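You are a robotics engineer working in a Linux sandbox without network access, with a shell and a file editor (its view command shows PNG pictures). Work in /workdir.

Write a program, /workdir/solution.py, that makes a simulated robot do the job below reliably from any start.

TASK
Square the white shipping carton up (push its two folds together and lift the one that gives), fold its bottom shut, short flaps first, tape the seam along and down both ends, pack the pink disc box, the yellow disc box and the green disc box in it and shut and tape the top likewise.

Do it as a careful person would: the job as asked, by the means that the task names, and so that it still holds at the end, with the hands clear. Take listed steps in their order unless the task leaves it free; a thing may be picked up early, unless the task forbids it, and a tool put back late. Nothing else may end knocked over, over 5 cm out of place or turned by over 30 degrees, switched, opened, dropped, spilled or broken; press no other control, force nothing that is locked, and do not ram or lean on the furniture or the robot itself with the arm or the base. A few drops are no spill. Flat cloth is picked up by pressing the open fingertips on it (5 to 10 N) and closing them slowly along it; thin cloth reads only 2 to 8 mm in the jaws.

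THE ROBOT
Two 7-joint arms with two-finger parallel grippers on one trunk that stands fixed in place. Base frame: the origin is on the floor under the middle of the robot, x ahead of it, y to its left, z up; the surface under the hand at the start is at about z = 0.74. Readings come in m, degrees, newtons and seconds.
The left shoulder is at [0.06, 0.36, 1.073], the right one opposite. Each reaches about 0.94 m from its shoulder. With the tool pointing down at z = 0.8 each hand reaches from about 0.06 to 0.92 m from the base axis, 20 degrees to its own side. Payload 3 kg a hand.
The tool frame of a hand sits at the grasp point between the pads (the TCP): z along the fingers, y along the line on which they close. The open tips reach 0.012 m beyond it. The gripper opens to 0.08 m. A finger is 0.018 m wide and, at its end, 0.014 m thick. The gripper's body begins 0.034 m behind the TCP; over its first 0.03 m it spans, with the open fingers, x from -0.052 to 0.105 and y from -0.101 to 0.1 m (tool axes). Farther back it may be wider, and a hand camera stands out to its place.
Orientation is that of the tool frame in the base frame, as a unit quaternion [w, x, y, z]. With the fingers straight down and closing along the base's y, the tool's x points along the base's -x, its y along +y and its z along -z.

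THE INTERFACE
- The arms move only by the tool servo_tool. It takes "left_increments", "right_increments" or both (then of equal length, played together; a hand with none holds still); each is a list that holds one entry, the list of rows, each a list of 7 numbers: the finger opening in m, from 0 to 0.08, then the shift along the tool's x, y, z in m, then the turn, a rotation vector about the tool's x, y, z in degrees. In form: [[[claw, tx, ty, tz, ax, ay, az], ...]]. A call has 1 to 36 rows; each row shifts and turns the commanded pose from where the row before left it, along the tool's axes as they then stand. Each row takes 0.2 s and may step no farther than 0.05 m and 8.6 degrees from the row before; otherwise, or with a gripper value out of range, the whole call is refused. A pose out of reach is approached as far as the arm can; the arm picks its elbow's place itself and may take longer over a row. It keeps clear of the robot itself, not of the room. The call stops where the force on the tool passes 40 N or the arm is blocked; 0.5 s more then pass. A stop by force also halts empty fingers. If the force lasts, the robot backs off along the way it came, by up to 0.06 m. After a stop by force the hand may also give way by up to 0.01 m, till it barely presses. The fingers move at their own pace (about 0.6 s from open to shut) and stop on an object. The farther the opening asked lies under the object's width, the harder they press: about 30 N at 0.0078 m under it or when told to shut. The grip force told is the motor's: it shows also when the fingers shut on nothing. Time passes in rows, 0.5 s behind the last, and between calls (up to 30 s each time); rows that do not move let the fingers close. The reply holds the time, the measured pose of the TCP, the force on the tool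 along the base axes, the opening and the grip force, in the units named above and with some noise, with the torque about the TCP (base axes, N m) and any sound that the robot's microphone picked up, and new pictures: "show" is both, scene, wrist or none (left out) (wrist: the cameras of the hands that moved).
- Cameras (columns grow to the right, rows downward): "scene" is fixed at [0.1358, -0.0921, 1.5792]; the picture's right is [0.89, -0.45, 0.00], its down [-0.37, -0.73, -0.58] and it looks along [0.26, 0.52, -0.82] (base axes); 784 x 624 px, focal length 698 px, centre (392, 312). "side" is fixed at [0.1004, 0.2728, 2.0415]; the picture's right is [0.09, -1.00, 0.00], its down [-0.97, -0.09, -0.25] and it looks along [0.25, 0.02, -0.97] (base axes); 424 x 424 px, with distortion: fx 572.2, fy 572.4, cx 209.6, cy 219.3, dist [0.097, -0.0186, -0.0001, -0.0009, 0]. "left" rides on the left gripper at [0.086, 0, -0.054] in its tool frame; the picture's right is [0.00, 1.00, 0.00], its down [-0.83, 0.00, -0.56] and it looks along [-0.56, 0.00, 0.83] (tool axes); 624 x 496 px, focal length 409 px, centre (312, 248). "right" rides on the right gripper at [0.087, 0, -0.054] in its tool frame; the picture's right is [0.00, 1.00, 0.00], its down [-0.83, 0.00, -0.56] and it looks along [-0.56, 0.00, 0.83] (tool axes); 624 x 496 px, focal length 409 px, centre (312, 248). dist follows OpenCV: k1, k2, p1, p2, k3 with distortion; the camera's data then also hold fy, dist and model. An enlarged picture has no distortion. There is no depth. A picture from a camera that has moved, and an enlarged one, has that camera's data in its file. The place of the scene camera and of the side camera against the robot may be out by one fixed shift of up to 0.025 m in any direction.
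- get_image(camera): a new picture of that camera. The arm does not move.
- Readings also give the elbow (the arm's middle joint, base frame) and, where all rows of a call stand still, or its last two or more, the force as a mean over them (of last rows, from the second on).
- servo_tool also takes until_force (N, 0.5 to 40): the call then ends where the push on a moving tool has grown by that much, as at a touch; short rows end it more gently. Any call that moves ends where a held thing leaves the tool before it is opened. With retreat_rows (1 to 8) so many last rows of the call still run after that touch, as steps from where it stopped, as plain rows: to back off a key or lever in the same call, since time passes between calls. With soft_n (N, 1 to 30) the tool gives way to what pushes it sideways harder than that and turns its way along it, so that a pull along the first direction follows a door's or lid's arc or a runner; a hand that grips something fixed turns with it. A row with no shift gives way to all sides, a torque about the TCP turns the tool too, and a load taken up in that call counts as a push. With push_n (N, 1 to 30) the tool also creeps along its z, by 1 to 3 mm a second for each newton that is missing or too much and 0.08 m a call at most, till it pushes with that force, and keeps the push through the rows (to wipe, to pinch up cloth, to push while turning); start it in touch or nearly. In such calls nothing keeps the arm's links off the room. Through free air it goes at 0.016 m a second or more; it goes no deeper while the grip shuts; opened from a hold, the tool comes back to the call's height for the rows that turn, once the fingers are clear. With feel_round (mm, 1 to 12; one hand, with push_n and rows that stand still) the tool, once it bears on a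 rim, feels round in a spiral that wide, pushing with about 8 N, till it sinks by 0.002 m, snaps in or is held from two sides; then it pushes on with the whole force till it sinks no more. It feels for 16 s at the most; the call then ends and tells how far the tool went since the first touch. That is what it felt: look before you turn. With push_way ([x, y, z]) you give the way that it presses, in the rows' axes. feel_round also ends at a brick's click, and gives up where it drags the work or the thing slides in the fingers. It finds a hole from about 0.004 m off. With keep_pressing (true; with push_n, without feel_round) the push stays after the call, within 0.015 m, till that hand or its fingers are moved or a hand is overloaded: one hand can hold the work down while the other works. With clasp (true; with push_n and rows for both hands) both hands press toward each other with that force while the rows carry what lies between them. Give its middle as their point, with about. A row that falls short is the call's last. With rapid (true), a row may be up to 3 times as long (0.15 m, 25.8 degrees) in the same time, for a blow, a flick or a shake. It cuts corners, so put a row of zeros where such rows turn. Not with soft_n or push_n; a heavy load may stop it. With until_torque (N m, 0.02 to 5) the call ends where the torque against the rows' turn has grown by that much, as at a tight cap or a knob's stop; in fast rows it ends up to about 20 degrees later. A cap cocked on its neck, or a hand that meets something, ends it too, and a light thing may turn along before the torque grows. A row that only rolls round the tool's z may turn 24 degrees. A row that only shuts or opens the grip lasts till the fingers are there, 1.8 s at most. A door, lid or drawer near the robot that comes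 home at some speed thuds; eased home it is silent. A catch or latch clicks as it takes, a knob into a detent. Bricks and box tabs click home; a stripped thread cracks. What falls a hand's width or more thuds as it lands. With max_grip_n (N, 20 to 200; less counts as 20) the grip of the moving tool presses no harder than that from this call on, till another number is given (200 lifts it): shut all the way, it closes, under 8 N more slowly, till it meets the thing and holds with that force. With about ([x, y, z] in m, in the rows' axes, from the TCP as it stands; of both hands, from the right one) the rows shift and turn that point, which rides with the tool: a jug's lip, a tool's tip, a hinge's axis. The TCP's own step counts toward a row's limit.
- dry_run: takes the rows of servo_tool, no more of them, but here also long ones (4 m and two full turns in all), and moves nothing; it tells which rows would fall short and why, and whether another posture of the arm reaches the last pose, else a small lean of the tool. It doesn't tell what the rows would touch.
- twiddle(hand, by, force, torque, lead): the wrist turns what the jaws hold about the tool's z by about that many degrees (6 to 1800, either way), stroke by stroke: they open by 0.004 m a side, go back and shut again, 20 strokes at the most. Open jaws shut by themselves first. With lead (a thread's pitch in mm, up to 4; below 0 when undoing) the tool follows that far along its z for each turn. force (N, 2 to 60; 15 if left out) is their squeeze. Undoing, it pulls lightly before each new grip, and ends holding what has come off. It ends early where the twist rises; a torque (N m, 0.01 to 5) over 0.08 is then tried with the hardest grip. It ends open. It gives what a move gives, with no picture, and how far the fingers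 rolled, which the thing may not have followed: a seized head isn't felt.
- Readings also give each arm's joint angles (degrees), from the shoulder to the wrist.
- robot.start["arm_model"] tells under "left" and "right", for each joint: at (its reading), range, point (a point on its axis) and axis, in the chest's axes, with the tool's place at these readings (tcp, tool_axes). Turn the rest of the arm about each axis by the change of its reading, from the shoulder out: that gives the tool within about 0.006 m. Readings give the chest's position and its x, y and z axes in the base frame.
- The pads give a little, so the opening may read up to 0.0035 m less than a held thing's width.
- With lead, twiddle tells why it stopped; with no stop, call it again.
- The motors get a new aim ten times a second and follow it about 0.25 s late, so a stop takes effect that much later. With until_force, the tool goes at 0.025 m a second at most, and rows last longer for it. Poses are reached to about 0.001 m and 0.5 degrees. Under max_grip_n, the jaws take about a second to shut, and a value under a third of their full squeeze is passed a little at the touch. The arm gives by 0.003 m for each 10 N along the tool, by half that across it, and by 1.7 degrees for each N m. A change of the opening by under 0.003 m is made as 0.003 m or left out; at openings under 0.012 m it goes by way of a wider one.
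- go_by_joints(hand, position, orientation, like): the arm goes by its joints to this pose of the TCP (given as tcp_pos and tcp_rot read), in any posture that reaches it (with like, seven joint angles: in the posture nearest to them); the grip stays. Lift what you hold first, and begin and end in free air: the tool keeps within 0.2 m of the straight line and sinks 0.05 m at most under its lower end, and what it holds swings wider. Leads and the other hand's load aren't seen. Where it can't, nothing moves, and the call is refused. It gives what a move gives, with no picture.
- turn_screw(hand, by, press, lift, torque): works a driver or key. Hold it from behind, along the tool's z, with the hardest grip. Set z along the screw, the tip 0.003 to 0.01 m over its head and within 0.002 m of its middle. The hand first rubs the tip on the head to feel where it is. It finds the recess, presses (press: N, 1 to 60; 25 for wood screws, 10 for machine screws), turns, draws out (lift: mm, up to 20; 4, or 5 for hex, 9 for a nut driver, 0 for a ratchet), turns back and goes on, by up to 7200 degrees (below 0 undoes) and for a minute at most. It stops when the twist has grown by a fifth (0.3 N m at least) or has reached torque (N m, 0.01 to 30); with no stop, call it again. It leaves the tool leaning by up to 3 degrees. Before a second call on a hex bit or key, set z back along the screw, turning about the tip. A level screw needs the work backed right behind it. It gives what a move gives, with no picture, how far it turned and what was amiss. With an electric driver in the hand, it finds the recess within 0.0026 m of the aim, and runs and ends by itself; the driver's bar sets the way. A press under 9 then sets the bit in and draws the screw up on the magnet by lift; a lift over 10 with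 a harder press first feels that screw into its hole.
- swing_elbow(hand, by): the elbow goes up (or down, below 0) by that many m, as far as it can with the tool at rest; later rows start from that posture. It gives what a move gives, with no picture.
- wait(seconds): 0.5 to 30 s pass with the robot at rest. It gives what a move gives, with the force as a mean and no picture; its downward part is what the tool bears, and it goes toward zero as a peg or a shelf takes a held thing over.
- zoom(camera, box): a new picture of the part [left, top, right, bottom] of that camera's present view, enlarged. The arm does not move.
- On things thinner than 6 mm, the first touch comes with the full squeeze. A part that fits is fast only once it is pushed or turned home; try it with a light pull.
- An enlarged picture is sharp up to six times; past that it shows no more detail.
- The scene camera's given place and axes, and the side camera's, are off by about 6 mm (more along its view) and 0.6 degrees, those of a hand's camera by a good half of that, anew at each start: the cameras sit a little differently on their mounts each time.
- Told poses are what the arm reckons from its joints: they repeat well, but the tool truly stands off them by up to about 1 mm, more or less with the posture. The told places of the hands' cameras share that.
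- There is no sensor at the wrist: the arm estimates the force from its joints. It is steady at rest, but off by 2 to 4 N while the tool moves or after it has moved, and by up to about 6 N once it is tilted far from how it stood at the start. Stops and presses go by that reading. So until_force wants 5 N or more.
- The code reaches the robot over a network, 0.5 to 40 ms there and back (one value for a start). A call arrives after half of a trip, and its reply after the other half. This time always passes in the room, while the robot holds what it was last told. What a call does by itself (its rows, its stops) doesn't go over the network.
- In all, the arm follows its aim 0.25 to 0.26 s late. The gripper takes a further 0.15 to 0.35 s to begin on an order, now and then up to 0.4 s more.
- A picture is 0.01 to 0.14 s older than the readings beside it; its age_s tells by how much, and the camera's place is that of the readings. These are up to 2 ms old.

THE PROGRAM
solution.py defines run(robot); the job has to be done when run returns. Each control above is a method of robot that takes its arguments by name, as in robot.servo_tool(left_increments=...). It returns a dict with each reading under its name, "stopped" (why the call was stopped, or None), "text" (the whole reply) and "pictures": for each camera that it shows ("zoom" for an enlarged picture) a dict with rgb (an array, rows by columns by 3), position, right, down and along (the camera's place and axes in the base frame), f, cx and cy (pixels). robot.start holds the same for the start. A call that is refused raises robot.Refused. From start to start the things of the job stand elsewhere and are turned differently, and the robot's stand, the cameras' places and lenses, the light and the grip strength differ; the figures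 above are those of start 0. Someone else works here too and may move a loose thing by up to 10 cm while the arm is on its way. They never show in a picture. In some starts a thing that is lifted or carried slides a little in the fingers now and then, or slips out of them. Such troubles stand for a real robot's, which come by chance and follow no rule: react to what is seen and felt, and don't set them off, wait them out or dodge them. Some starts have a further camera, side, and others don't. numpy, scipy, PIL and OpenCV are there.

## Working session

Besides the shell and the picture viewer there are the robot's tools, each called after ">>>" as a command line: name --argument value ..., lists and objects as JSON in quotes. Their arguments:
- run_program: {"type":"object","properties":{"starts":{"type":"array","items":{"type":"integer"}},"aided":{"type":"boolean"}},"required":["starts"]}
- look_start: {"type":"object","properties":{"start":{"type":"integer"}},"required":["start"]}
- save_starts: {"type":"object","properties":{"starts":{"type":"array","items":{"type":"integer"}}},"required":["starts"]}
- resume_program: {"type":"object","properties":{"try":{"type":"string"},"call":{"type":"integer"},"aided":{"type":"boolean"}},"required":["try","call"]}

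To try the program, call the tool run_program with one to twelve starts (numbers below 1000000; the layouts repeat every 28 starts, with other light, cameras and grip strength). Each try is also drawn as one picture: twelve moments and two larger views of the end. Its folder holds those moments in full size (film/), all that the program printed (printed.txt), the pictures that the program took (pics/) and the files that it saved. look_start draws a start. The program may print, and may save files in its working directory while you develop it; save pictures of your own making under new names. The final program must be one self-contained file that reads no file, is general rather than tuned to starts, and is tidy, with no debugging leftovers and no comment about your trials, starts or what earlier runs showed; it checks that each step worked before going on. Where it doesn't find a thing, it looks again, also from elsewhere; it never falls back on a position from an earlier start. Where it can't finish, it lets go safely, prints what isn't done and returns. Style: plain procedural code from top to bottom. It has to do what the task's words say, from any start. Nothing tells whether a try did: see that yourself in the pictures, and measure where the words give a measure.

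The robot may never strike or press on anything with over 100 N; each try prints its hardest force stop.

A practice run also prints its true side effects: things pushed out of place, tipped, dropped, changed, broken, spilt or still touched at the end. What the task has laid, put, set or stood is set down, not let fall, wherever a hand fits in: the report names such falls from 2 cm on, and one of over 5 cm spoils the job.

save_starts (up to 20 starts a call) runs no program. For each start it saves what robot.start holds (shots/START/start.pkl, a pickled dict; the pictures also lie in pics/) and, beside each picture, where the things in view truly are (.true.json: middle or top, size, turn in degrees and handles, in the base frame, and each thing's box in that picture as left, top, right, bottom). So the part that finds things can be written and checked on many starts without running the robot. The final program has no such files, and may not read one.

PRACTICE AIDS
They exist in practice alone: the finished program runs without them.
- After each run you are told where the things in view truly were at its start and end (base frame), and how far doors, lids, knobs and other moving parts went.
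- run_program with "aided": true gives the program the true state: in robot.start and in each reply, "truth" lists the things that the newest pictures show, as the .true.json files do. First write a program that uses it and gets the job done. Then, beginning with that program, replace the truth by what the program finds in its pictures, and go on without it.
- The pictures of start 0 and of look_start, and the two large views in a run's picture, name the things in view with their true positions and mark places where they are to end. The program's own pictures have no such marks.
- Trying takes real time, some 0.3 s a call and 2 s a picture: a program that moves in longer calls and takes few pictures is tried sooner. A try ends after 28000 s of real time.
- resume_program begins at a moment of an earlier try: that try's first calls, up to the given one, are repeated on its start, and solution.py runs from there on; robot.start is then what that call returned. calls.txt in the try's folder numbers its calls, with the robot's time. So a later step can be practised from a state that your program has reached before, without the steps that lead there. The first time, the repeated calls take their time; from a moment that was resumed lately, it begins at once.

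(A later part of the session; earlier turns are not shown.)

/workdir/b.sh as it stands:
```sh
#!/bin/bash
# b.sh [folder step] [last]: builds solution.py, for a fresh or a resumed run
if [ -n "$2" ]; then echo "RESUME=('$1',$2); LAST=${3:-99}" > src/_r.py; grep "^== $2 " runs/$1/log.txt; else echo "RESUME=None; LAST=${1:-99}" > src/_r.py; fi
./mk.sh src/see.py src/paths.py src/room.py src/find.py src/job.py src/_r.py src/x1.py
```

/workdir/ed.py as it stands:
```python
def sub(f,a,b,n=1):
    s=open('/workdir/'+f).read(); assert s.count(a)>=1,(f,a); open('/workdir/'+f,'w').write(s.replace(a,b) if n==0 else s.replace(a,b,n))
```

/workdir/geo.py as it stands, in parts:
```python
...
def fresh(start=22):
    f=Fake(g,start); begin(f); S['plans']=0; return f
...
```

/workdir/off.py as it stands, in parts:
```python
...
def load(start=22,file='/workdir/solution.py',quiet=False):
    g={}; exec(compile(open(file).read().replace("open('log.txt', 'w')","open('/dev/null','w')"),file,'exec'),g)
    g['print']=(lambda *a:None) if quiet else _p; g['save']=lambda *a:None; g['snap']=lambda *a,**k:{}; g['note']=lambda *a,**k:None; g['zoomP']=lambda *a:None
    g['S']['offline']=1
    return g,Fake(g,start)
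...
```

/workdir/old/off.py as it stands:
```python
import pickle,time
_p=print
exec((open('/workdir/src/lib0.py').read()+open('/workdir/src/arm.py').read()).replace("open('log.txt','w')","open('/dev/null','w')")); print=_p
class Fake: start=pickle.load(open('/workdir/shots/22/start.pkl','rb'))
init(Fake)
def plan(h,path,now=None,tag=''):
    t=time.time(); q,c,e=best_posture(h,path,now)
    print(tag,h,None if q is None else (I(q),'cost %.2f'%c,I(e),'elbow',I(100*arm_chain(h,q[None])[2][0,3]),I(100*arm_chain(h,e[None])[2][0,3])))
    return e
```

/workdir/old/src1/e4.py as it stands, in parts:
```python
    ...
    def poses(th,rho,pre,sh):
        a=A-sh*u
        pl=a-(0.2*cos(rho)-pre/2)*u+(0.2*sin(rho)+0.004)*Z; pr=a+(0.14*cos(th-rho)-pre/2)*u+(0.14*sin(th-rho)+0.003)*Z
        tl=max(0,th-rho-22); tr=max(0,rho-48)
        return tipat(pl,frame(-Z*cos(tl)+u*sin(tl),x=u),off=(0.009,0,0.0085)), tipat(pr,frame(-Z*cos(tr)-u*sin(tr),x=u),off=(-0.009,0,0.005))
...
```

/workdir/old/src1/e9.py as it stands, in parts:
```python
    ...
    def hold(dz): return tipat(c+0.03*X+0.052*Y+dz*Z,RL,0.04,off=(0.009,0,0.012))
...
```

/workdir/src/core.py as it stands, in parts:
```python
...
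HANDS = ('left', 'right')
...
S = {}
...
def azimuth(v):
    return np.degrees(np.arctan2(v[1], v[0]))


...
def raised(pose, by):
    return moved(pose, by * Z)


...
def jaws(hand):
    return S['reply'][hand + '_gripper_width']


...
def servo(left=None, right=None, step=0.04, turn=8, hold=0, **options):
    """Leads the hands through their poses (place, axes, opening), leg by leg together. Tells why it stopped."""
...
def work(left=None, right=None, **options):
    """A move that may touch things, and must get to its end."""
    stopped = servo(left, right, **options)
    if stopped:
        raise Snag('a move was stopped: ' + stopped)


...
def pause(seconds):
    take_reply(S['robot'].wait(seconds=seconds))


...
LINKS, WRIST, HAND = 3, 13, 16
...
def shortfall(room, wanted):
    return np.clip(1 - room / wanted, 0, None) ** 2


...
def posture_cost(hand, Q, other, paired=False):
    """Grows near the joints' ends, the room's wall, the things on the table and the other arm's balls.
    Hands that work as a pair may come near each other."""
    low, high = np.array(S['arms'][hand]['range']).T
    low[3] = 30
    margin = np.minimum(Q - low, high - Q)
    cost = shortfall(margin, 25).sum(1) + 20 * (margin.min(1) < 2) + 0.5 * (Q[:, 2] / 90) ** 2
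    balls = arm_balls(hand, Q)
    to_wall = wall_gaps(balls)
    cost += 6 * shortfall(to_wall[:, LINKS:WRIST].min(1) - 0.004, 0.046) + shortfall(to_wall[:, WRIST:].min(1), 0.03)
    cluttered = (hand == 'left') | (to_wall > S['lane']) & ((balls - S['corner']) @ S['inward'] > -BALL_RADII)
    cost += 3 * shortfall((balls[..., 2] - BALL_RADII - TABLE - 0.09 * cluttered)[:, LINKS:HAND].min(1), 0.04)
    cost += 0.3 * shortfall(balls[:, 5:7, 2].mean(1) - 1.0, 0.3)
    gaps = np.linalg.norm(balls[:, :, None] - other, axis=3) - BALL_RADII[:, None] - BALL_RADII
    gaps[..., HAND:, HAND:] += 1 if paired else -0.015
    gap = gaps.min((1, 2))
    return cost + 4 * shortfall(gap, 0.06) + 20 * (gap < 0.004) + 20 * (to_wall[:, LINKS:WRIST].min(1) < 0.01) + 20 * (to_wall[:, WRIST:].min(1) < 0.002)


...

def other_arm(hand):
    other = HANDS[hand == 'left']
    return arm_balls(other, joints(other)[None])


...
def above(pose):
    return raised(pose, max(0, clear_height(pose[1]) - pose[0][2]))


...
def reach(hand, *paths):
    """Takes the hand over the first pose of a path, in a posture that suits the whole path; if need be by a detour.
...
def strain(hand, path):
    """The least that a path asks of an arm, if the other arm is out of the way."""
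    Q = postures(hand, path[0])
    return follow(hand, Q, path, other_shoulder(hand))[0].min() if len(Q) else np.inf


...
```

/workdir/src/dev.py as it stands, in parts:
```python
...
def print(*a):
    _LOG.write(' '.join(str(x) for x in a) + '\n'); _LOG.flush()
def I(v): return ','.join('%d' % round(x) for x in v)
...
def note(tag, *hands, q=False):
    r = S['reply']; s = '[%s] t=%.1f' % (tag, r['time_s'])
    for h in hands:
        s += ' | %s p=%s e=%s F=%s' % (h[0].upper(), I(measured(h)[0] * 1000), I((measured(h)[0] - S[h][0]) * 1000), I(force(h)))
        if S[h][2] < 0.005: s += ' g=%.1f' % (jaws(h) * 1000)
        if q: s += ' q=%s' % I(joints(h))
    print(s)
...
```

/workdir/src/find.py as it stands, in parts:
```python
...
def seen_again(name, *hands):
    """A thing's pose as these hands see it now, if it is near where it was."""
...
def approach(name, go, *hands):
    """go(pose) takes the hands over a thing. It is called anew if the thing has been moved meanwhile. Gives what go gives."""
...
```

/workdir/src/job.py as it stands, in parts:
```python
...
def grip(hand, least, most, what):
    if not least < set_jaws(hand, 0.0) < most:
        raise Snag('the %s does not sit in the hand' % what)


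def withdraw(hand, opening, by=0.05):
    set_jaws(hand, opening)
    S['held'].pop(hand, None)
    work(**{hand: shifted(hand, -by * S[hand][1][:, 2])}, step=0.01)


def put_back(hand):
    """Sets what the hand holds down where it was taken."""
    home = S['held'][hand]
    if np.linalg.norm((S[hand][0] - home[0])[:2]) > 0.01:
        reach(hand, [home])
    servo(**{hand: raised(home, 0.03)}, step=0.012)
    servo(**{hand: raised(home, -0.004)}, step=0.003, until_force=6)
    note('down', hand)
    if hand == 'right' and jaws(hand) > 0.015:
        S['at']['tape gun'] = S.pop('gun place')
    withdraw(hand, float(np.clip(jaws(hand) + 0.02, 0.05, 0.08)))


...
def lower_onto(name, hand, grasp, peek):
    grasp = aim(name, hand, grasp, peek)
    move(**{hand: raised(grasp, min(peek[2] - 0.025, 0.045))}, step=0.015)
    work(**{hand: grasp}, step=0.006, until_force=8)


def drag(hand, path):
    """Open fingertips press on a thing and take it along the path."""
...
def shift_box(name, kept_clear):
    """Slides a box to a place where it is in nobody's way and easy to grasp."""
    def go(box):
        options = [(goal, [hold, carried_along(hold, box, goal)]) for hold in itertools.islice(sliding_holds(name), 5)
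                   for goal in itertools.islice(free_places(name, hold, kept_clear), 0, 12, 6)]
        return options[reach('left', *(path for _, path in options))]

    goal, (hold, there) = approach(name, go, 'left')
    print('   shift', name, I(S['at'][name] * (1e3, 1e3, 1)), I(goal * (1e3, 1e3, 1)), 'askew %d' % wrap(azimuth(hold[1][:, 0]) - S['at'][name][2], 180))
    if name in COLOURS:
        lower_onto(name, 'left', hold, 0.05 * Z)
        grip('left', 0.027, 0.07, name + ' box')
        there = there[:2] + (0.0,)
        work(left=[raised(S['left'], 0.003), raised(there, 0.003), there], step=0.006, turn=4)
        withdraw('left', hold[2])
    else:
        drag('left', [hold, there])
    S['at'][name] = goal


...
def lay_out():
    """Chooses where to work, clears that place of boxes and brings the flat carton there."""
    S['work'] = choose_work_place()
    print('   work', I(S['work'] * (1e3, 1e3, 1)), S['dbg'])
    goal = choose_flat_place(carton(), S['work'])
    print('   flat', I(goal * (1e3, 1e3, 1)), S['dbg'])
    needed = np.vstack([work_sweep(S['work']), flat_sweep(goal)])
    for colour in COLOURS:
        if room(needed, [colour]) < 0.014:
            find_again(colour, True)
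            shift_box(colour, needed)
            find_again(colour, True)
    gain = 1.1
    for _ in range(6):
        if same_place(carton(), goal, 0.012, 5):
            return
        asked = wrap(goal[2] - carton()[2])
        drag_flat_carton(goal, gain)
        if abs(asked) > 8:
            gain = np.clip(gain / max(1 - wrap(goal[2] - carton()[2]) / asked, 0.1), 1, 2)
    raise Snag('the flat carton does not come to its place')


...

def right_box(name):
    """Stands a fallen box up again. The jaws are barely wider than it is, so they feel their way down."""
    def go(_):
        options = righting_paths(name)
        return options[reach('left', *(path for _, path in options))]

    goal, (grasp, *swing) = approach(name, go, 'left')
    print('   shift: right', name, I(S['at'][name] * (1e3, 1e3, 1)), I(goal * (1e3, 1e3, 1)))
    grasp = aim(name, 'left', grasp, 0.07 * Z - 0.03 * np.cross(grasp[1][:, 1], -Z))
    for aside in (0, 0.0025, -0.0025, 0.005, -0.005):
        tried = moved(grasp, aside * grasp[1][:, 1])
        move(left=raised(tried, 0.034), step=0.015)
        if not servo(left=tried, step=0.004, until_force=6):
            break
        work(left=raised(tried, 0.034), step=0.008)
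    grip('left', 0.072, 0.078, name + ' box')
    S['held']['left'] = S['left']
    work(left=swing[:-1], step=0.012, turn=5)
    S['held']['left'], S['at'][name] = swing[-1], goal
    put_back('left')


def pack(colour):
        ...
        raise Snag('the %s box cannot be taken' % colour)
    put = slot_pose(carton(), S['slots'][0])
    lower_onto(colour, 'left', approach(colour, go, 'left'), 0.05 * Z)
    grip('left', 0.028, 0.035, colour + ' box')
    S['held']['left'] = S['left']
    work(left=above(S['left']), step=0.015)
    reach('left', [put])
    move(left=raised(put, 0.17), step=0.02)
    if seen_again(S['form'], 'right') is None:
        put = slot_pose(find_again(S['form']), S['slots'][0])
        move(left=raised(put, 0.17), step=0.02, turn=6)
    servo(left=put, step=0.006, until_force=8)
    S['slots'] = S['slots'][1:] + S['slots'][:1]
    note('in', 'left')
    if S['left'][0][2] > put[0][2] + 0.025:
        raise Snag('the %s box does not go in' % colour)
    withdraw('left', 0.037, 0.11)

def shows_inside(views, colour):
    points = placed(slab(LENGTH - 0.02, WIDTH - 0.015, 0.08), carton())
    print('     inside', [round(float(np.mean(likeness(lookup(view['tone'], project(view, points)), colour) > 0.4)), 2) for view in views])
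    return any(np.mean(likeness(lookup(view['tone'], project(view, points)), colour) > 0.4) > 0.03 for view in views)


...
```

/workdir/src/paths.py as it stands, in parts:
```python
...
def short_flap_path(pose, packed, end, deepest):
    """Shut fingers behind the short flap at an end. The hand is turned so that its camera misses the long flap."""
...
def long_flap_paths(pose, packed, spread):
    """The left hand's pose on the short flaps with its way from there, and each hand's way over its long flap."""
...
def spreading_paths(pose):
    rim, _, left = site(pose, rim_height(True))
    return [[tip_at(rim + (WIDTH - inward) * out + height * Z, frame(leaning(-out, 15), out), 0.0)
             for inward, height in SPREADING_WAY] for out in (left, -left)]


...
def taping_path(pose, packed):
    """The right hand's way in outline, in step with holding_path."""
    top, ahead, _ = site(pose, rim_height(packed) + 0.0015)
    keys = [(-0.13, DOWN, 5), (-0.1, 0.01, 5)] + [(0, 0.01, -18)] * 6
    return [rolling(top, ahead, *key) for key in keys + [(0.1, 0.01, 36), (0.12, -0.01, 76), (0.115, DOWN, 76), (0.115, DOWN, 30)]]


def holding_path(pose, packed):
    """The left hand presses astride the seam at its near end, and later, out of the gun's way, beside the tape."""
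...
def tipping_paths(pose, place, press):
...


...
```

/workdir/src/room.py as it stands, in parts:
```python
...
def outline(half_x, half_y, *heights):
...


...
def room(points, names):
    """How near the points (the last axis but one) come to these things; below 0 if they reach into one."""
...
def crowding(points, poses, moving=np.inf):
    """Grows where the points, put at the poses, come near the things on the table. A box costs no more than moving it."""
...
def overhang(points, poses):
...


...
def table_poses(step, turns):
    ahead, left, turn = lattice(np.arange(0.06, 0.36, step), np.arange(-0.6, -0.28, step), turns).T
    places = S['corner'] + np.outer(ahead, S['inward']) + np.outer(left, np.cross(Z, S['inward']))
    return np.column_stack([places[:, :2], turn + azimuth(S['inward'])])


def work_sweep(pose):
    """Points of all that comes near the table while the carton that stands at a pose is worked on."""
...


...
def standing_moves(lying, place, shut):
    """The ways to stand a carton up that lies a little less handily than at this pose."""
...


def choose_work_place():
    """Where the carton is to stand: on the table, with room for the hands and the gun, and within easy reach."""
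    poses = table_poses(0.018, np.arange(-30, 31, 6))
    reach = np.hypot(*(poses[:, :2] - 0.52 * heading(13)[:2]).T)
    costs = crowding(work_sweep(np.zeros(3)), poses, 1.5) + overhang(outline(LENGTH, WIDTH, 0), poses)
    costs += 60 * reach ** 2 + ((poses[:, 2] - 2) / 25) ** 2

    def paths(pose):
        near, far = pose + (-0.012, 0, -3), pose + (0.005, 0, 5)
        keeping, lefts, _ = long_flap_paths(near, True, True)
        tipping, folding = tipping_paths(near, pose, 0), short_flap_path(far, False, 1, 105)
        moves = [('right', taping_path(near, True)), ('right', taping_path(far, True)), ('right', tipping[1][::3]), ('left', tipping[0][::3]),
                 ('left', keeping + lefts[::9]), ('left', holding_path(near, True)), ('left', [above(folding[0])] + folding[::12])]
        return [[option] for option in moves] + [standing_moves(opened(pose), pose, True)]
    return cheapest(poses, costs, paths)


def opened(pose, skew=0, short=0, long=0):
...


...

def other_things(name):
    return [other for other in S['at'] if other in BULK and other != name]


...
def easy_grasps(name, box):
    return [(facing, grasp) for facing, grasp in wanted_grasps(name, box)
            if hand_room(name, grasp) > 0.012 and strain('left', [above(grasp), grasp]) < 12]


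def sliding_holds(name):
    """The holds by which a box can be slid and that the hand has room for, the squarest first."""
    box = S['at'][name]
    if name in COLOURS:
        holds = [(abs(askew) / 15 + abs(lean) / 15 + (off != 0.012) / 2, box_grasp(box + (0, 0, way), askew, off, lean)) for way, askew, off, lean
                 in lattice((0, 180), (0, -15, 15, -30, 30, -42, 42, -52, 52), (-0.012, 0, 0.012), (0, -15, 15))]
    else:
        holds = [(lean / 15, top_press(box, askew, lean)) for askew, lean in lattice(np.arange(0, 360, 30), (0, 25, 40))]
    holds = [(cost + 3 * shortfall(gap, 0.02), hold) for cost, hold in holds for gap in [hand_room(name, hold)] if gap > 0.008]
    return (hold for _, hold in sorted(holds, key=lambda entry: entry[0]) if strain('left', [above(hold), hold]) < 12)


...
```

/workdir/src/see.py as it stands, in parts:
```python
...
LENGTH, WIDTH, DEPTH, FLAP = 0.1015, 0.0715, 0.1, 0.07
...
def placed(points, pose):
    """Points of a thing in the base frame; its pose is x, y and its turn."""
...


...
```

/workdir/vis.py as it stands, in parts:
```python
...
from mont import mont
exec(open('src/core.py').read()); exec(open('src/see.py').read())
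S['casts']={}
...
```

View /workdir/v/a.png

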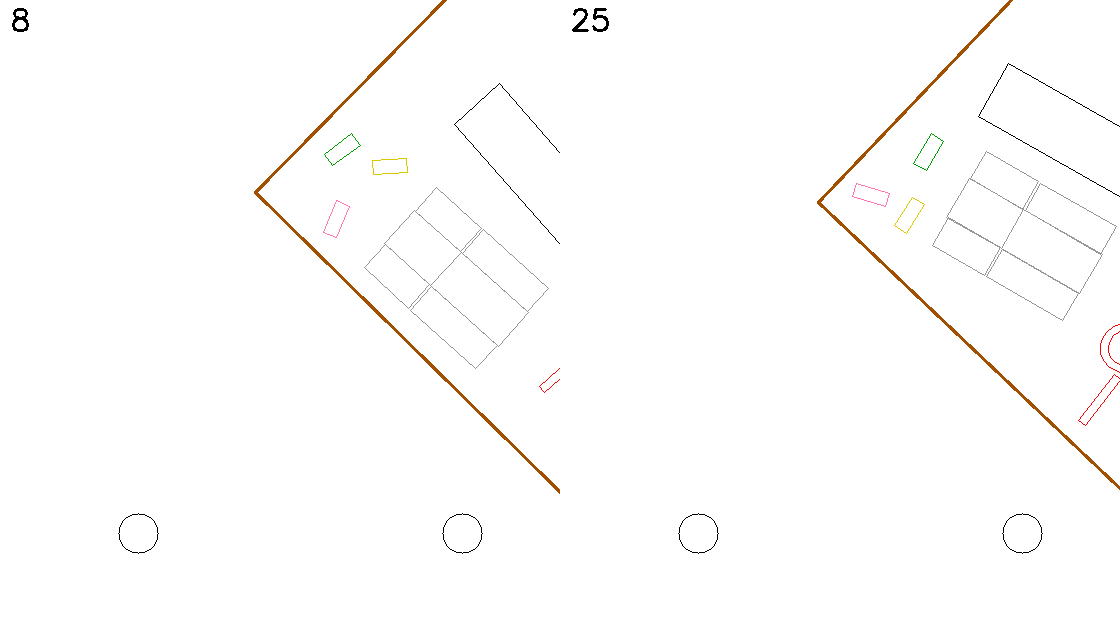

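```bash
cd /workdir && cat t5.py | head -30; cat > t20.py <<'EOF'
from t5 import *
import geo; G=geo.g
s=int(sys.argv[1]); fresh(s); S.update(pickle.load(open('v/layouts.pkl','rb'))[s])
print(S['arms']['left']['range'])
def moves(pose):
    near, far = pose + (-0.012, 0, -3), pose + (0.005, 0, 5)
    keeping, lefts, rights = long_flap_paths(far, True, True); k2=long_flap_paths(far, False, False)[0]
    tipping = tipping_paths(far, pose, 0); sp=spreading_paths(far)
    M=dict(tapeN=('right', taping_path(near, True)), tapeF=('right', taping_path(far, True)), tipR=('right', tipping[1][::3]), tipL=('left', tipping[0][::3]),
      keep=('left', keeping),keepB=('left', k2),longL=('left', lefts[::3]), hold=('left', holding_path(far, True)[:2]), side=('left', holding_path(far, True)[3:]),spread=('left',sp[0]),
      shFar=('left', short_flap_path(far, False, 1, 105)[::6]),shNear=('left', short_flap_path(far, False, -1, 105)[::6]),shFarR=('right', short_flap_path(far, False, 1, 105)[::6]))
    return M
print(list(moves(np.zeros(3))))
for ahead in (.09,.11):
  for left in (-.3,-.36,-.42):
    for yaw in (-44,-30,-15,0):
        p=np.r_[placed(np.array([ahead,left,0]),S['at']['wall'])[:2],yaw]
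        print(I(p*(1e3,1e3,1)),'over %.1f crowd %.1f'%(overhang(outline(LENGTH, WIDTH, 0), p[None])[0],crowding(work_sweep(np.zeros(3)),p[None],1.5)[0]),' '.join('%4.1f'%min(99,strain(*o)) for o in moves(p).values()))
EOF
python3 t20.py 8; cat v/sim_a.txt
```

```text
import os; os.environ['OMP_NUM_THREADS']='1'; os.environ['OPENBLAS_NUM_THREADS']='1'
os.system('./b.sh')
from geo import *
from lay import things
import pickle,time,sys
from multiprocessing import Pool
def setup(s):
    f=fresh(s); st=f.start; S['casts']={}; S['mounts']=np.zeros((2,6))
    V=[prepare(c,st['pictures'][c]) for c in ('scene','left','right')]
    yaw,near,left=find_table(V); S['inward']=heading(yaw); S['corner']=near*heading(yaw)+left*heading(yaw+90)+TABLE*Z; S['wall']=(heading(yaw+90),left+.012)
    T,B=things(s); A=S['at']={c:np.r_[b['centre'][:2],b['yaw']] for c,b in zip(COLOURS,B)}; A['wall']=np.r_[S['corner'][:2],yaw]
    sh,sp=SHAPES['leaflet'],SPOTS['leaflet']; A['leaflet']=best_fit(V[1:],sh,search(V,sp,table_places(.013,.3,.65),yaw+np.arange(-25,26,5)))
    if s<12:
        pics,_=pickle.load(open('runs/053_start%d/g01_survey.pkl'%s,'rb')); A['leaflet']=spot('leaflet',None,[prepare(c,pics[c]) for c in HANDS])[0]
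    if s==19: A['leaflet']=np.array([.8,.2,0])
    g=T.get('red tape gun'); sh,sp=SHAPES['tape gun'],SPOTS['tape gun']
    A['tape gun']=np.r_[g['centre'][:2],g['yaw']] if g else best_fit(V[1:],sh,search(V,sp,table_places(.013),yaw+np.arange(-40,41,5)))
    c=T['white shipping carton']; A['flat carton']=np.r_[(np.array(c['centre'])+0.07*heading(c['yaw']))[:2],c['yaw']+90]
    S['lane']=S['wall'][1]-placed(0*Z,A['tape gun'])@S['wall'][0]
    return f
def job(s):
    setup(s); t=time.time(); A=S['at']; K=[1e3,1e3,1]; o='%2d'%s
    try:
        w=choose_work_place(); o+=' | work %s %s %.0fs'%(I(w*K),S['dbg'],time.time()-t); t=time.time()
        p=choose_flat_place(A['flat carton'],w); o+=' | flat %s>%s %s %.0fs'%(I(A['flat carton']*K),I(p*K),S['dbg'],time.time()-t)
        return o,dict(A,work=w,target=p)
    except Snag as e: return o+' none',dict(A)
if __name__=='__main__':
    L=[int(a) for a in sys.argv[1:]] or range(28)
    R=[]
[[-164.0, 164.0], [-99.0, 99.0], [-164.0, 164.0], [6.0, 174.0], [-164.0, 164.0], [-33.0, 179.0], [-209.0, 119.0]]
['tapeN', 'tapeF', 'tipR', 'tipL', 'keep', 'keepB', 'longL', 'hold', 'side', 'spread', 'shFar', 'shNear', 'shFarR']
670,-177,-44 over 17.6 crowd 1.7  0.4  0.1  0.5 99.0 99.0 99.0 99.0  0.0 99.0 99.0 99.0  0.0  0.2
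670,-177,-30 over 33.5 crowd 2.4  0.0  0.0  0.0 99.0 68.6 99.0 57.9  0.0 99.0  0.1 99.0  0.0  1.8
670,-177,-15 over 43.9 crowd 1.7  0.1  0.1  0.0 99.0 23.9 31.9 23.9  0.0 21.2  0.0 99.0  0.1 99.0
670,-177,0 over 42.3 crowd 1.7  0.1  0.4  0.1 57.7  0.1  0.8  0.0  0.0  0.0  0.0 99.0  0.4 99.0
628,-220,-44 over 17.6 crowd 1.5  0.5  0.2  0.3 99.0 99.0 99.0 99.0  0.0 99.0 99.0 99.0  0.0  0.2
628,-220,-30 over 33.5 crowd 1.5  0.3  0.2  0.0 99.0 21.8 26.5 21.8  0.0  0.7  0.1 99.0  0.0  0.5
628,-220,-15 over 43.9 crowd 0.1  0.3  0.1  0.0 76.4  0.2 23.3  0.0  0.0  0.1  0.0 99.0  0.2  1.0
628,-220,0 over 42.3 crowd 0.3  0.1  0.1  0.0  0.5  0.1  0.4  0.0  0.0  0.0  0.0 99.0  0.7  0.5
586,-263,-44 over 17.6 crowd 0.3  0.7  0.6  0.2 99.0 99.0 99.0 99.0  0.0 99.0  0.9 99.0  0.0  0.3
586,-263,-30 over 33.5 crowd 0.3  0.8  0.6  0.0 99.0 21.3 26.4  0.1  0.0  0.2  0.1 99.0  0.1  0.5
586,-263,-15 over 43.9 crowd 0.0  0.6  0.3  0.0 48.6  0.3 24.0  0.0  0.0  0.1  0.0 99.0  0.3  0.6
586,-263,0 over 42.3 crowd 0.3  0.2  0.0  0.0  0.1  0.3  0.8  0.0  0.1  0.0  0.0 99.0  0.9  0.2
684,-191,-44 over 3.8 crowd 3.1  0.3  0.0  0.4 99.0 99.0 99.0 99.0  0.0 99.0 99.0 99.0  0.0  0.3
684,-191,-30 over 12.4 crowd 3.0  0.0  0.0  0.0 99.0 99.0 99.0 99.0  0.0 99.0 99.0 99.0  0.0 99.0
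684,-191,-15 over 19.0 crowd 3.0  0.0  0.1  0.0 99.0 99.0 99.0 23.9  0.1 21.2  0.1 99.0  0.1 99.0
684,-191,0 over 18.0 crowd 2.7  0.1 99.0  0.1 80.5 99.0 99.0  0.0  0.1  0.1  0.0 99.0  0.5 99.0
642,-234,-44 over 3.8 crowd 0.6  0.3  0.1  0.2 99.0 99.0 99.0 99.0  0.0 99.0 99.0 99.0  0.0  0.2
642,-234,-30 over 12.4 crowd 1.5  0.3  0.2  0.0 99.0 99.0 99.0 21.9  0.0 99.0  0.6 99.0  0.0  0.6
642,-234,-15 over 19.0 crowd 0.7  0.2  0.1  0.0 78.7 99.0 99.0  0.1  0.1  0.1  0.0 99.0  0.2 21.2
642,-234,0 over 18.0 crowd 1.6  0.0  0.1  0.0  8.7 39.5 42.4  0.0  0.1  0.0  0.0 99.0  0.8  0.8
600,-277,-44 over 3.8 crowd 0.3  0.6  0.5  0.1 99.0 99.0 99.0 99.0  0.0 99.0 99.0 99.0  0.0  0.3
600,-277,-30 over 12.4 crowd 0.3  0.7  0.5  0.0 99.0 99.0 99.0  0.1  0.0 27.4  0.3 99.0  0.1  0.6
600,-277,-15 over 19.0 crowd 0.2  0.5  0.2  0.0 84.2 99.0 99.0  0.0  0.1  0.1  0.0 99.0  0.3  0.6
600,-277,0 over 18.0 crowd 2.5  0.1  0.1  0.0  0.4 25.6 99.0  0.0  0.2  0.0  0.0 99.0  1.1  0.2
 0 ok 54s | W 429,138,0 0.7+2.6 F 435,195,15 4.4+3.4 R24 R25 | 
 1 ok 31s | W 541,80,-1 0.4+0.1 F 529,80,-6 0.7+0.9 R24 R25 | 
 2 ok 35s | W 559,86,0 0.6+0.1 F 562,122,-20 2.2+1.0 pink 604,334,118 R33 R25 | 
```

```bash
cd /workdir && python3 - <<'EOF'
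from ed import sub
sub('t20.py',"for ahead in (.09,.11):\n  for left in (-.3,-.36,-.42):\n    for yaw in (-44,-30,-15,0):","for ahead in (.095,.115):\n  for left in (-.33,-.39,-.45):\n    for yaw in (5,15,25,35,45):")
sub('t20.py',"shFarR=(","shNearR=('right', short_flap_path(far, False, -1, 105)[::6]),shFarR=(")
EOF
python3 t20.py 8; cat v/sim_a.txt
```

```text
[[-164.0, 164.0], [-99.0, 99.0], [-164.0, 164.0], [6.0, 174.0], [-164.0, 164.0], [-33.0, 179.0], [-209.0, 119.0]]
['tapeN', 'tapeF', 'tipR', 'tipL', 'keep', 'keepB', 'longL', 'hold', 'side', 'spread', 'shFar', 'shNear', 'shNearR', 'shFarR']
653,-202,5 over 32.4 crowd 1.7  0.1  0.5  0.1 21.4  0.4  1.2  0.0  0.1  0.0  0.0 99.0  0.9  0.0 99.0
653,-202,15 over 23.8 crowd 2.1  0.2 99.0 11.3  0.6  0.6  0.9  0.0  0.1  0.0  0.0 99.0  0.6  0.0 99.0
653,-202,25 over 13.5 crowd 1.8 99.0 99.0 53.6 64.6  0.7  0.8  0.0  0.5  0.0  0.0 99.0  1.1  0.0 99.0
653,-202,35 over 4.5 crowd 1.6 99.0 99.0 76.8  2.5  0.7  0.8  0.0 99.0  0.0  0.0 99.0 99.0  0.0  0.2
653,-202,45 over 0.1 crowd 1.6 99.0 99.0 99.0  0.3  0.7  0.8  0.1 99.0  0.0  0.0 99.0 99.0  0.0  0.0
611,-245,5 over 32.4 crowd 0.7  0.0  0.1  0.0  0.2  0.5  1.2  0.0  0.1  0.0  0.0 99.0  0.8  0.1  0.2
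611,-245,15 over 23.8 crowd 1.2  0.1  0.2  0.1 21.0  0.6  0.9  0.0  0.2  0.0  0.0 99.0  0.6  0.1  0.1
611,-245,25 over 13.5 crowd 2.9  0.1 99.0  7.4 59.8  0.7  0.9  0.0 99.0  0.0  0.0 99.0 99.0  0.1  0.0
611,-245,35 over 4.5 crowd 0.3  1.1 99.0 43.9  1.1  0.8  0.9  0.0 99.0  0.0  0.0 99.0 99.0  0.0  0.0
611,-245,45 over 0.1 crowd 0.1 99.0 99.0 84.0  0.7  0.7  0.9  0.2 99.0  0.0  0.0 99.0 99.0  0.0  0.0
569,-288,5 over 32.4 crowd 0.9  0.1  0.0  0.0  0.5  0.9 23.1  0.0  0.2  0.0  0.0 99.0  0.7  0.5  0.2
569,-288,15 over 23.8 crowd 2.0  0.0  0.1  0.0 21.1  1.0  1.8  0.0 21.2  0.0  0.0 99.0  1.4  0.4  0.1
569,-288,25 over 13.5 crowd 3.2  0.1  0.1  0.1  1.0  1.0  1.6  0.0 99.0  0.0  0.0 99.0 99.0  0.3  0.0
569,-288,35 over 4.5 crowd 6.1  0.1  0.6  0.6  0.8  1.0  1.5  0.1 99.0  0.0  0.0 99.0 99.0  0.1  0.0
569,-288,45 over 0.1 crowd 5.5  0.2 99.0 46.2  2.4  1.0  1.6  0.3 99.0  0.0  0.0  0.7 99.0  0.0  0.0
667,-216,5 over 11.7 crowd 4.4  0.1 99.0  0.2 22.3 99.0 99.0  0.0  0.3  0.0  0.0 99.0  1.1  0.0 99.0
667,-216,15 over 6.8 crowd 6.6  0.8 99.0 46.2  0.5 38.5 51.6  0.0 99.0  0.0  0.0 99.0  1.1  0.0 99.0
667,-216,25 over 2.0 crowd 4.9 99.0 99.0 63.2 62.4 22.8 27.5  0.0 99.0  0.0  0.0 99.0 99.0  0.0 99.0
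667,-216,35 over 0.0 crowd 2.1 99.0 99.0 99.0  1.0 21.1 26.8  0.0 99.0  0.0  0.0 99.0 99.0  0.0 21.0
667,-216,45 over 0.0 crowd 1.8 99.0 99.0 99.0  0.5 21.0 26.6  0.1 99.0  0.0  0.0 99.0 99.0  0.0  0.1
625,-259,5 over 11.7 crowd 4.7  0.0  0.1  0.1  0.2 99.0 99.0  0.0  0.7  0.0  0.0 99.0  1.0  0.1  0.2
625,-259,15 over 6.8 crowd 6.8  0.1  1.3  0.3  0.8 43.4 50.9  0.0 99.0  0.0  0.0 99.0 22.5  0.1  0.1
625,-259,25 over 2.0 crowd 6.8  0.3 99.0 24.9 21.5 22.7 28.7  0.0 99.0  0.0  0.0 99.0 99.0  0.0  0.0
625,-259,35 over 0.0 crowd 0.8 99.0 99.0 69.6  0.7 21.3 26.5  0.1 99.0  0.0  0.0 99.0 99.0  0.0  0.0
625,-259,45 over 0.0 crowd 0.4 99.0 99.0 80.2  1.2 21.4 26.4  0.2 99.0  0.0  0.0 99.0 99.0  0.0  0.0
583,-302,5 over 11.7 crowd 6.0  0.0  0.1  0.0  0.4 99.0 99.0  0.0 99.0  0.0  0.0 99.0  1.3  0.4  0.1
583,-302,15 over 6.8 crowd 8.7  0.0  0.1  0.1  1.0 99.0 99.0  0.0 99.0  0.0  0.0 99.0 99.0  0.3  0.1
583,-302,25 over 2.0 crowd 8.3  0.1  0.3  0.2  1.1 99.0 99.0  0.0 99.0  0.0  0.0 99.0 99.0  0.2  0.0
583,-302,35 over 0.0 crowd 11.3  0.1 99.0 34.2  0.4 99.0 99.0  0.1 99.0  0.0  0.0 99.0 99.0  0.1  0.0
583,-302,45 over 0.0 crowd 8.7  0.7 99.0 43.8  2.0 99.0 99.0  0.2 99.0  0.0  0.0 99.0 99.0  0.0  0.0
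 0 ok 54s | W 429,138,0 0.7+2.6 F 435,195,15 4.4+3.4 R24 R25 | 
 1 ok 31s | W 541,80,-1 0.4+0.1 F 529,80,-6 0.7+0.9 R24 R25 | 
 2 ok 35s | W 559,86,0 0.6+0.1 F 562,122,-20 2.2+1.0 pink 604,334,118 R33 R25 | 
 3 ok 52s | [0]SNAG elbow 6,-70,-13,165,-12,85,3 [0]SNAG elbow 6,-70,-13,165,-12,85,3 [0]SNAG elbow 6,-70,-13,165,-12,85,3 W 492,105,8 0.4+0.8 F 414,106,6 0.8+2.0 R24 R25 pink 402,461,150 [16]SNAG elbow 46,-21,-30,139,36,48,-88 [16]SNAG elbow 46,-21,-30,139,36,48,-88 [16]SNAG elbow 46,-21,-30,139,36,48,-88 | 
 4 ok 44s | W 528,126,0 0.1+0.2 F 555,180,-10 1.0+1.1 R43 R25 | 
```

```bash
cd /workdir && cat v/sim_a.txt | cut -c1-260; python3 - <<'EOF'
import pickle,numpy as np
L=pickle.load(open('v/layouts.pkl','rb'))
print([(s,tuple(int(round(v)) for v in L[s]['at']['wall']*(1e3,1e3,1))) for s in sorted(L)] if isinstance(L,dict) else type(L))
EOF
cat off.py | head -60
```

```text
 0 ok 54s | W 429,138,0 0.7+2.6 F 435,195,15 4.4+3.4 R24 R25 | 
 1 ok 31s | W 541,80,-1 0.4+0.1 F 529,80,-6 0.7+0.9 R24 R25 | 
 2 ok 35s | W 559,86,0 0.6+0.1 F 562,122,-20 2.2+1.0 pink 604,334,118 R33 R25 | 
 3 ok 52s | [0]SNAG elbow 6,-70,-13,165,-12,85,3 [0]SNAG elbow 6,-70,-13,165,-12,85,3 [0]SNAG elbow 6,-70,-13,165,-12,85,3 W 492,105,8 0.4+0.8 F 414,106,6 0.8+2.0 R24 R25 pink 402,461,150 [16]SNAG elbow 46,-21,-30,139,36,48,-88 [16]SNAG elbow 46,-21,-30,139,36
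 4 ok 44s | W 528,126,0 0.1+0.2 F 555,180,-10 1.0+1.1 R43 R25 | 
 5 ok 52s | W 513,163,5 0.2+0.5 F 492,158,14 1.0+1.0 R24 R25 green 529,583,-122 | 
 6 ok 41s | W 511,136,1 0.2+0.4 F 483,160,16 2.0+1.0 R24 R25 | 
<class 'list'>
"""Kinematic stand-in: python3 off.py [start] runs solution.py without physics."""
import pickle,time,sys,numpy as np
from scipy.spatial.transform import Rotation
_p=print
class Refused(Exception): pass
class Fake:
    Refused=Refused
    def __init__(s,g,start):
        s.g=g; s.start=pickle.load(open('/workdir/shots/%d/start.pkl'%start,'rb')); s.t=0; s.n=0; s.offline=True
        s.q={h:np.array(s.start[h+'_joint angles'],float) for h in g['HANDS']}; s.w={h:0.08 for h in s.q}; s.cmd={}; s.watch=None
    def pose(s,h):
        p,R=s.g['arm_chain'](h,s.q[h][None])[:2]; return p[0],Rotation.from_matrix(R[0]).as_matrix()
    def reply(s,text=''):
        s.n+=1; r=dict(stopped=None,text=text,time_s=s.t,pictures={})
        for h in s.q:
            p,R=s.pose(h); x,y,z,w=Rotation.from_matrix(R).as_quat()
            r.update({h+'_tcp_pos':p.tolist(),h+'_tcp_rot':[w,x,y,z],h+'_ft_force':[0,0,0],h+'_torque':[0,0,0],h+'_gripper_width':s.w[h],h+'_joint angles':s.q[h].tolist(),h+'_finger_force':0})
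        return r
    def servo_tool(s,left_increments=None,right_increments=None,**k):
        inc={h:v[0] for h,v in (('left',left_increments),('right',right_increments)) if v}
        for i in range(len(next(iter(inc.values())))):
            for h in inc:
                r=inc[h][i]; assert np.linalg.norm(r[1:4])<=0.05 and np.linalg.norm(r[4:])<=8.6 and 0<=r[0]<=0.08,r
                p,R=s.cmd.get(h) or s.g['S'].get('cmd0',{}).get(h) or (np.array(s.start[h+'_tcp_pos']),Rotation.from_quat(np.roll(s.start[h+'_tcp_rot'],-1)).as_matrix())
                p=p+R@r[1:4]; R=R@Rotation.from_rotvec(r[4:],degrees=True).as_matrix(); s.cmd[h]=(p,R); s.w[h]=r[0]
                s.q[h]=s.g['arm_solve'](h,s.q[h][None],p,R,4)[0][0]
            s.t+=0.2
            if s.watch: s.watch(s)
        s.t+=0.5
        return s.reply()
    def go_by_joints(s,hand,position,orientation,like):
        s.q[hand]=np.array(like); s.cmd[hand]=s.pose(hand); s.t+=4; return s.reply()
    def swing_elbow(s,hand,by): return s.reply()
    def wait(s,seconds): s.t+=seconds; return s.reply()
    def get_image(s,camera):
        r=s.reply(); r['pictures']={camera:s.start['pictures'][camera]}; return r
    def zoom(s,camera,box):
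        r=s.reply(); r['pictures']={'zoom':s.start['pictures'][camera]}; return r
def load(start=22,file='/workdir/solution.py',quiet=False):
    g={}; exec(compile(open(file).read().replace("open('log.txt', 'w')","open('/dev/null','w')"),file,'exec'),g)
    g['print']=(lambda *a:None) if quiet else _p; g['save']=lambda *a:None; g['snap']=lambda *a,**k:{}; g['note']=lambda *a,**k:None; g['zoomP']=lambda *a:None
    g['S']['offline']=1
    return g,Fake(g,start)
if __name__=='__main__':
    g,f=load(int(sys.argv[1]) if len(sys.argv)>1 else 22); t=time.time(); g['run'](f); print('ok: %d calls, %.0f s, cpu %.1f'%(f.n,f.t,time.time()-t))
```

```bash
cd /workdir && python3 - <<'EOF'
import pickle,numpy as np
L=pickle.load(open('v/layouts.pkl','rb'))
print([(s,tuple(int(round(v)) for v in l['at']['wall']*(1e3,1e3,1))) for s,l in enumerate(L)])
EOF
cat ed.py; pgrep -fa sim.py | head -3
```

```text
[(0, (225, 630, 0)), (1, (418, 592, -1)), (2, (423, 541, 0)), (3, (313, 538, 2)), (4, (360, 600, 0)), (5, (335, 640, -1)), (6, (371, 608, 1)), (7, (265, 585, 0)), (8, (816, 100, -44)), (9, (365, 585, 0)), (10, (420, 540, 0)), (11, (326, 529, 2)), (12, (418, 542, 0)), (13, (290, 540, 0)), (14, (364, 580, 2)), (15, (321, 547, -2)), (16, (405, 555, 0)), (17, (364, 578, 2)), (18, (317, 539, 2)), (19, (356, 594, 1)), (20, (370, 580, 0)), (21, (309, 535, 2)), (22, (367, 542, 1)), (23, (423, 533, 0)), (24, (424, 536, 0)), (25, (794, 91, -44)), (26, (360, 580, 0)), (27, (265, 605, 0))]
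def sub(f,a,b,n=1):
    s=open('/workdir/'+f).read(); assert s.count(a)>=1,(f,a); open('/workdir/'+f,'w').write(s.replace(a,b) if n==0 else s.replace(a,b,n))
14074 timeout 560 python3 sim.py 0 1 2 3 4 5 6 7 9 10 11 12 13 14 15 16 17 18 19 20 21 22 23 24 26 27
```

```bash
cd /workdir && mkdir -p old/src086 && cp src/* old/src086/ && python3 - <<'EOF'
from ed import sub
import re
# base-frame turns, soft overhang, reach prior
sub('src/room.py',"    return np.column_stack([places[:, :2], turn + azimuth(S['inward'])])","    return np.column_stack([places[:, :2], turn])")
sub('src/room.py',"""    costs = crowding(work_sweep(np.zeros(3)), poses, 1.5) + overhang(outline(LENGTH, WIDTH, 0), poses)
    costs += 60 * reach ** 2 + ((poses[:, 2] - 2) / 25) ** 2
""","""    costs = crowding(work_sweep(np.zeros(3)), poses, 1.5) + 60 * reach ** 2 + ((poses[:, 2] - 2) / 25) ** 2
    costs += np.minimum(overhang(outline(LENGTH, WIDTH, 0), poses), 6) + overhang(outline(0.075, 0.02, 0), poses)
    costs += sum(20 * (np.hypot(*(poses[:, :2] - shoulder(hand)[:2]).T) > 0.82) for hand in HANDS)
""")
sub('src/room.py',"""                 ('left', keeping + lefts[::9]), ('left', holding_path(near, True)), ('left', [above(folding[0])] + folding[::12])]
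        return [[option] for option in moves] + [standing_moves(opened(pose), pose, True)]""",
"""                 ('left', keeping + lefts[::9]), ('left', long_flap_paths(far, False, False)[0]), ('left', holding_path(near, True))]
        return [[option] for option in moves] + [[(hand, [above(folding[0])] + folding[::12]) for hand in HANDS],
                                                 standing_moves(opened(pose), pose, True)]""")
sub('src/core.py',"def other_arm(hand):","""def shoulder(hand):
    return S['chest'] + S['arms'][hand]['point'][0]


def other_arm(hand):""")
sub('src/core.py',"""    cost += 0.3 * shortfall(balls[:, 5:7""","""    cost += 6 * shortfall(room(balls[:, LINKS:WRIST], S['at'].keys() & {'leaflet', 'standing carton'}) - 0.055, 0.03)
    cost += 0.3 * shortfall(balls[:, 5:7""")
# the hand that packs
sub('src/room.py',"strain('left', [above(grasp), grasp])","strain(packer(), [above(grasp), grasp])")
sub('src/room.py',"strain('left', [above(hold), hold])","strain(packer(), [above(hold), hold])")
sub('src/room.py',"def other_things(name):","""def packer():
    \"\"\"The hand that handles the boxes: the left one, on whose side they stand, unless the work lies far to the right.\"\"\"
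    return HANDS[int(S['work'][1] < -0.1)]


def other_things(name):""")
sub('src/room.py',"(-0.012, 0, 0.012), (0, -15, 15))]","(-0.012, 0, 0.012), (0, -15, 15, 30))]")
sub('src/job.py',"""        return options[reach('left', *(path for _, path in options))]

    goal, (hold, there) = approach(name, go, 'left')""","""        return options[reach(hand, *(path for _, path in options))]

    hand = packer()
    goal, (hold, there) = approach(name, go, hand)""")
sub('src/job.py',"""        lower_onto(name, 'left', hold, 0.05 * Z)
        grip('left', 0.027, 0.07, name + ' box')
        there = there[:2] + (0.0,)
        work(left=[raised(S['left'], 0.003), raised(there, 0.003), there], step=0.006, turn=4)
        withdraw('left', hold[2])
    else:
        drag('left', [hold, there])""","""        lower_onto(name, hand, hold, 0.05 * Z)
        grip(hand, 0.027, 0.07, name + ' box')
        there = there[:2] + (0.0,)
        work(**{hand: [raised(S[hand], 0.003), raised(there, 0.003), there]}, step=0.006, turn=4)
        withdraw(hand, hold[2])
    else:
        drag(hand, [hold, there])""")
s=open('src/job.py').read()
a,b=s.index('def right_box'),s.index('def shows_inside')
t=s[a:b]
t=re.sub(r"\(left=(.*?), step=",r"(**{hand: \1}, step=",t).replace("'left'","hand")
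t=t.replace("    goal, (grasp, *swing) = approach","    hand = packer()\n    goal, (grasp, *swing) = approach").replace("    for _ in range(6):\n        name = find_box","    hand = packer()\n    for _ in range(6):\n        name = find_box")
t=t.replace("seen_again(S['form'], 'right')","seen_again(S['form'], HANDS[hand == 'left'])")
open('src/job.py','w').write(s[:a]+t+s[b:])
sub('src/job.py',"""    servo(**{hand: raised(home, 0.03)}, step=0.012)
    servo(**{hand: raised(home, -0.004)}, step=0.003, until_force=6)
    note('down', hand)
    if hand == 'right' and jaws(hand) > 0.015:""","""    if not servo(**{hand: raised(home, 0.03)}, step=0.012):
        servo(**{hand: raised(home, -0.004)}, step=0.003, until_force=6)
    pause(1)
    note('down', hand)
    if 'gun place' in S and jaws(hand) > 0.015:""")
print(t)
EOF
sleep 200; cat v/sim_a.txt | cut -c1-200 | tail -n +8
```

```text
def right_box(name):
    """Stands a fallen box up again. The jaws are barely wider than it is, so they feel their way down."""
    def go(_):
        options = righting_paths(name)
        return options[reach(hand, *(path for _, path in options))]

    hand = packer()
    goal, (grasp, *swing) = approach(name, go, hand)
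    print('   shift: right', name, I(S['at'][name] * (1e3, 1e3, 1)), I(goal * (1e3, 1e3, 1)))
    grasp = aim(name, hand, grasp, 0.07 * Z - 0.03 * np.cross(grasp[1][:, 1], -Z))
    for aside in (0, 0.0025, -0.0025, 0.005, -0.005):
        tried = moved(grasp, aside * grasp[1][:, 1])
        move(**{hand: raised(tried, 0.034)}, step=0.015)
        if not servo(**{hand: tried}, step=0.004, until_force=6):
            break
        work(**{hand: raised(tried, 0.034)}, step=0.008)
    grip(hand, 0.072, 0.078, name + ' box')
    S['held'][hand] = S[hand]
    work(**{hand: swing[:-1]}, step=0.012, turn=5)
    S['held'][hand], S['at'][name] = swing[-1], goal
    put_back(hand)


def pack(colour):
    """Takes a box by its faces, a little off its middle, and stands it in the carton."""
    def go(box):
        grasps = [grasp for _, grasp in easy_grasps(colour, box)]
        return grasps[reach(hand, *([grasp, above(grasp), above(put), put] for grasp in grasps), *([grasp] for grasp in grasps)) % len(grasps)]

    hand = packer()
    for _ in range(6):
        name = find_box(colour)
        if name == colour and easy_grasps(name, S['at'][name]):
            break
        if name != colour and righting_paths(name):
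            right_box(name)
        else:
            shift_box(name, placed(slab(0.15, 0.15, 0.04), carton()))
    else:
        raise Snag('the %s box cannot be taken' % colour)
    put = slot_pose(carton(), S['slots'][0])
    lower_onto(colour, hand, approach(colour, go, hand), 0.05 * Z)
    grip(hand, 0.028, 0.035, colour + ' box')
    S['held'][hand] = S[hand]
    work(**{hand: above(S[hand])}, step=0.015)
    reach(hand, [put])
    move(**{hand: raised(put, 0.17)}, step=0.02)
    if seen_again(S['form'], HANDS[hand == 'left']) is None:
        put = slot_pose(find_again(S['form']), S['slots'][0])
        move(**{hand: raised(put, 0.17)}, step=0.02, turn=6)
    servo(**{hand: put}, step=0.006, until_force=8)
    S['slots'] = S['slots'][1:] + S['slots'][:1]
    note('in', hand)
    if S[hand][0][2] > put[0][2] + 0.025:
        raise Snag('the %s box does not go in' % colour)
    withdraw(hand, 0.037, 0.11)



 7 ok 48s | W 505,75,0 0.2+0.3 F 430,90,5 0.4+1.0 R24 R25 green 446,505,14 | 
 9 ok 56s | W 533,147,0 0.3+0.2 F 530,180,-25 2.4+1.9 pink 486,357,166 R33 R25 yellow 608,516,-154 | 
10 ok 45s | W 570,102,-6 1.0+0.3 F 555,135,-25 1.9+1.0 yellow 520,247,-56 R33 R25 pink 528,449,-24 | 
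11 ok 48s | W 541,114,2 0.3+0.1 F 664,223,-4 2.7+1.0 green 679,365,43 R24 R25 yellow 470,312,47 | 
12 ok 42s | W 546,102,0 0.2+0.1 F 519,136,10 1.4+0.9 R24 R25 pink 534,450,178 | 
13 ok 50s | W 512,84,0 0.4+0.2 F 470,75,5 0.9+1.0 R24 R25 yellow 510,474,35 | 
14 ok 39s | W 562,111,-4 0.3+0.2 F 599,211,-14 1.3+1.1 R24 R25 yellow 597,514,-165 | 1:rlim4=-7 4:rrank=3.2
15 ok 31s | W 527,101,4 0.4+0.2 F 455,107,8 0.6+1.0 R24 R25 | 
16 ok 43s | W 537,99,0 0.3+0.1 F 525,60,0 0.1+0.9 R24 R25 pink 677,457,-19 | 11:wall=3
17 ok 49s | W 509,90,2 0.1+0.3 F 525,147,-28 1.8+1.0 R33 R25 pink 474,536,153 yellow 683,506,26 | 11:wall=3 11:llim7=-2
18 ok 23s | W 533,89,2 0.1+0.1 F 477,84,1 -0.9+1.1 R24 R25 | 
19 ok 37s | W 532,123,1 0.1+0.2 F 528,177,-24 1.2+1.4 R43 R25 | 
```

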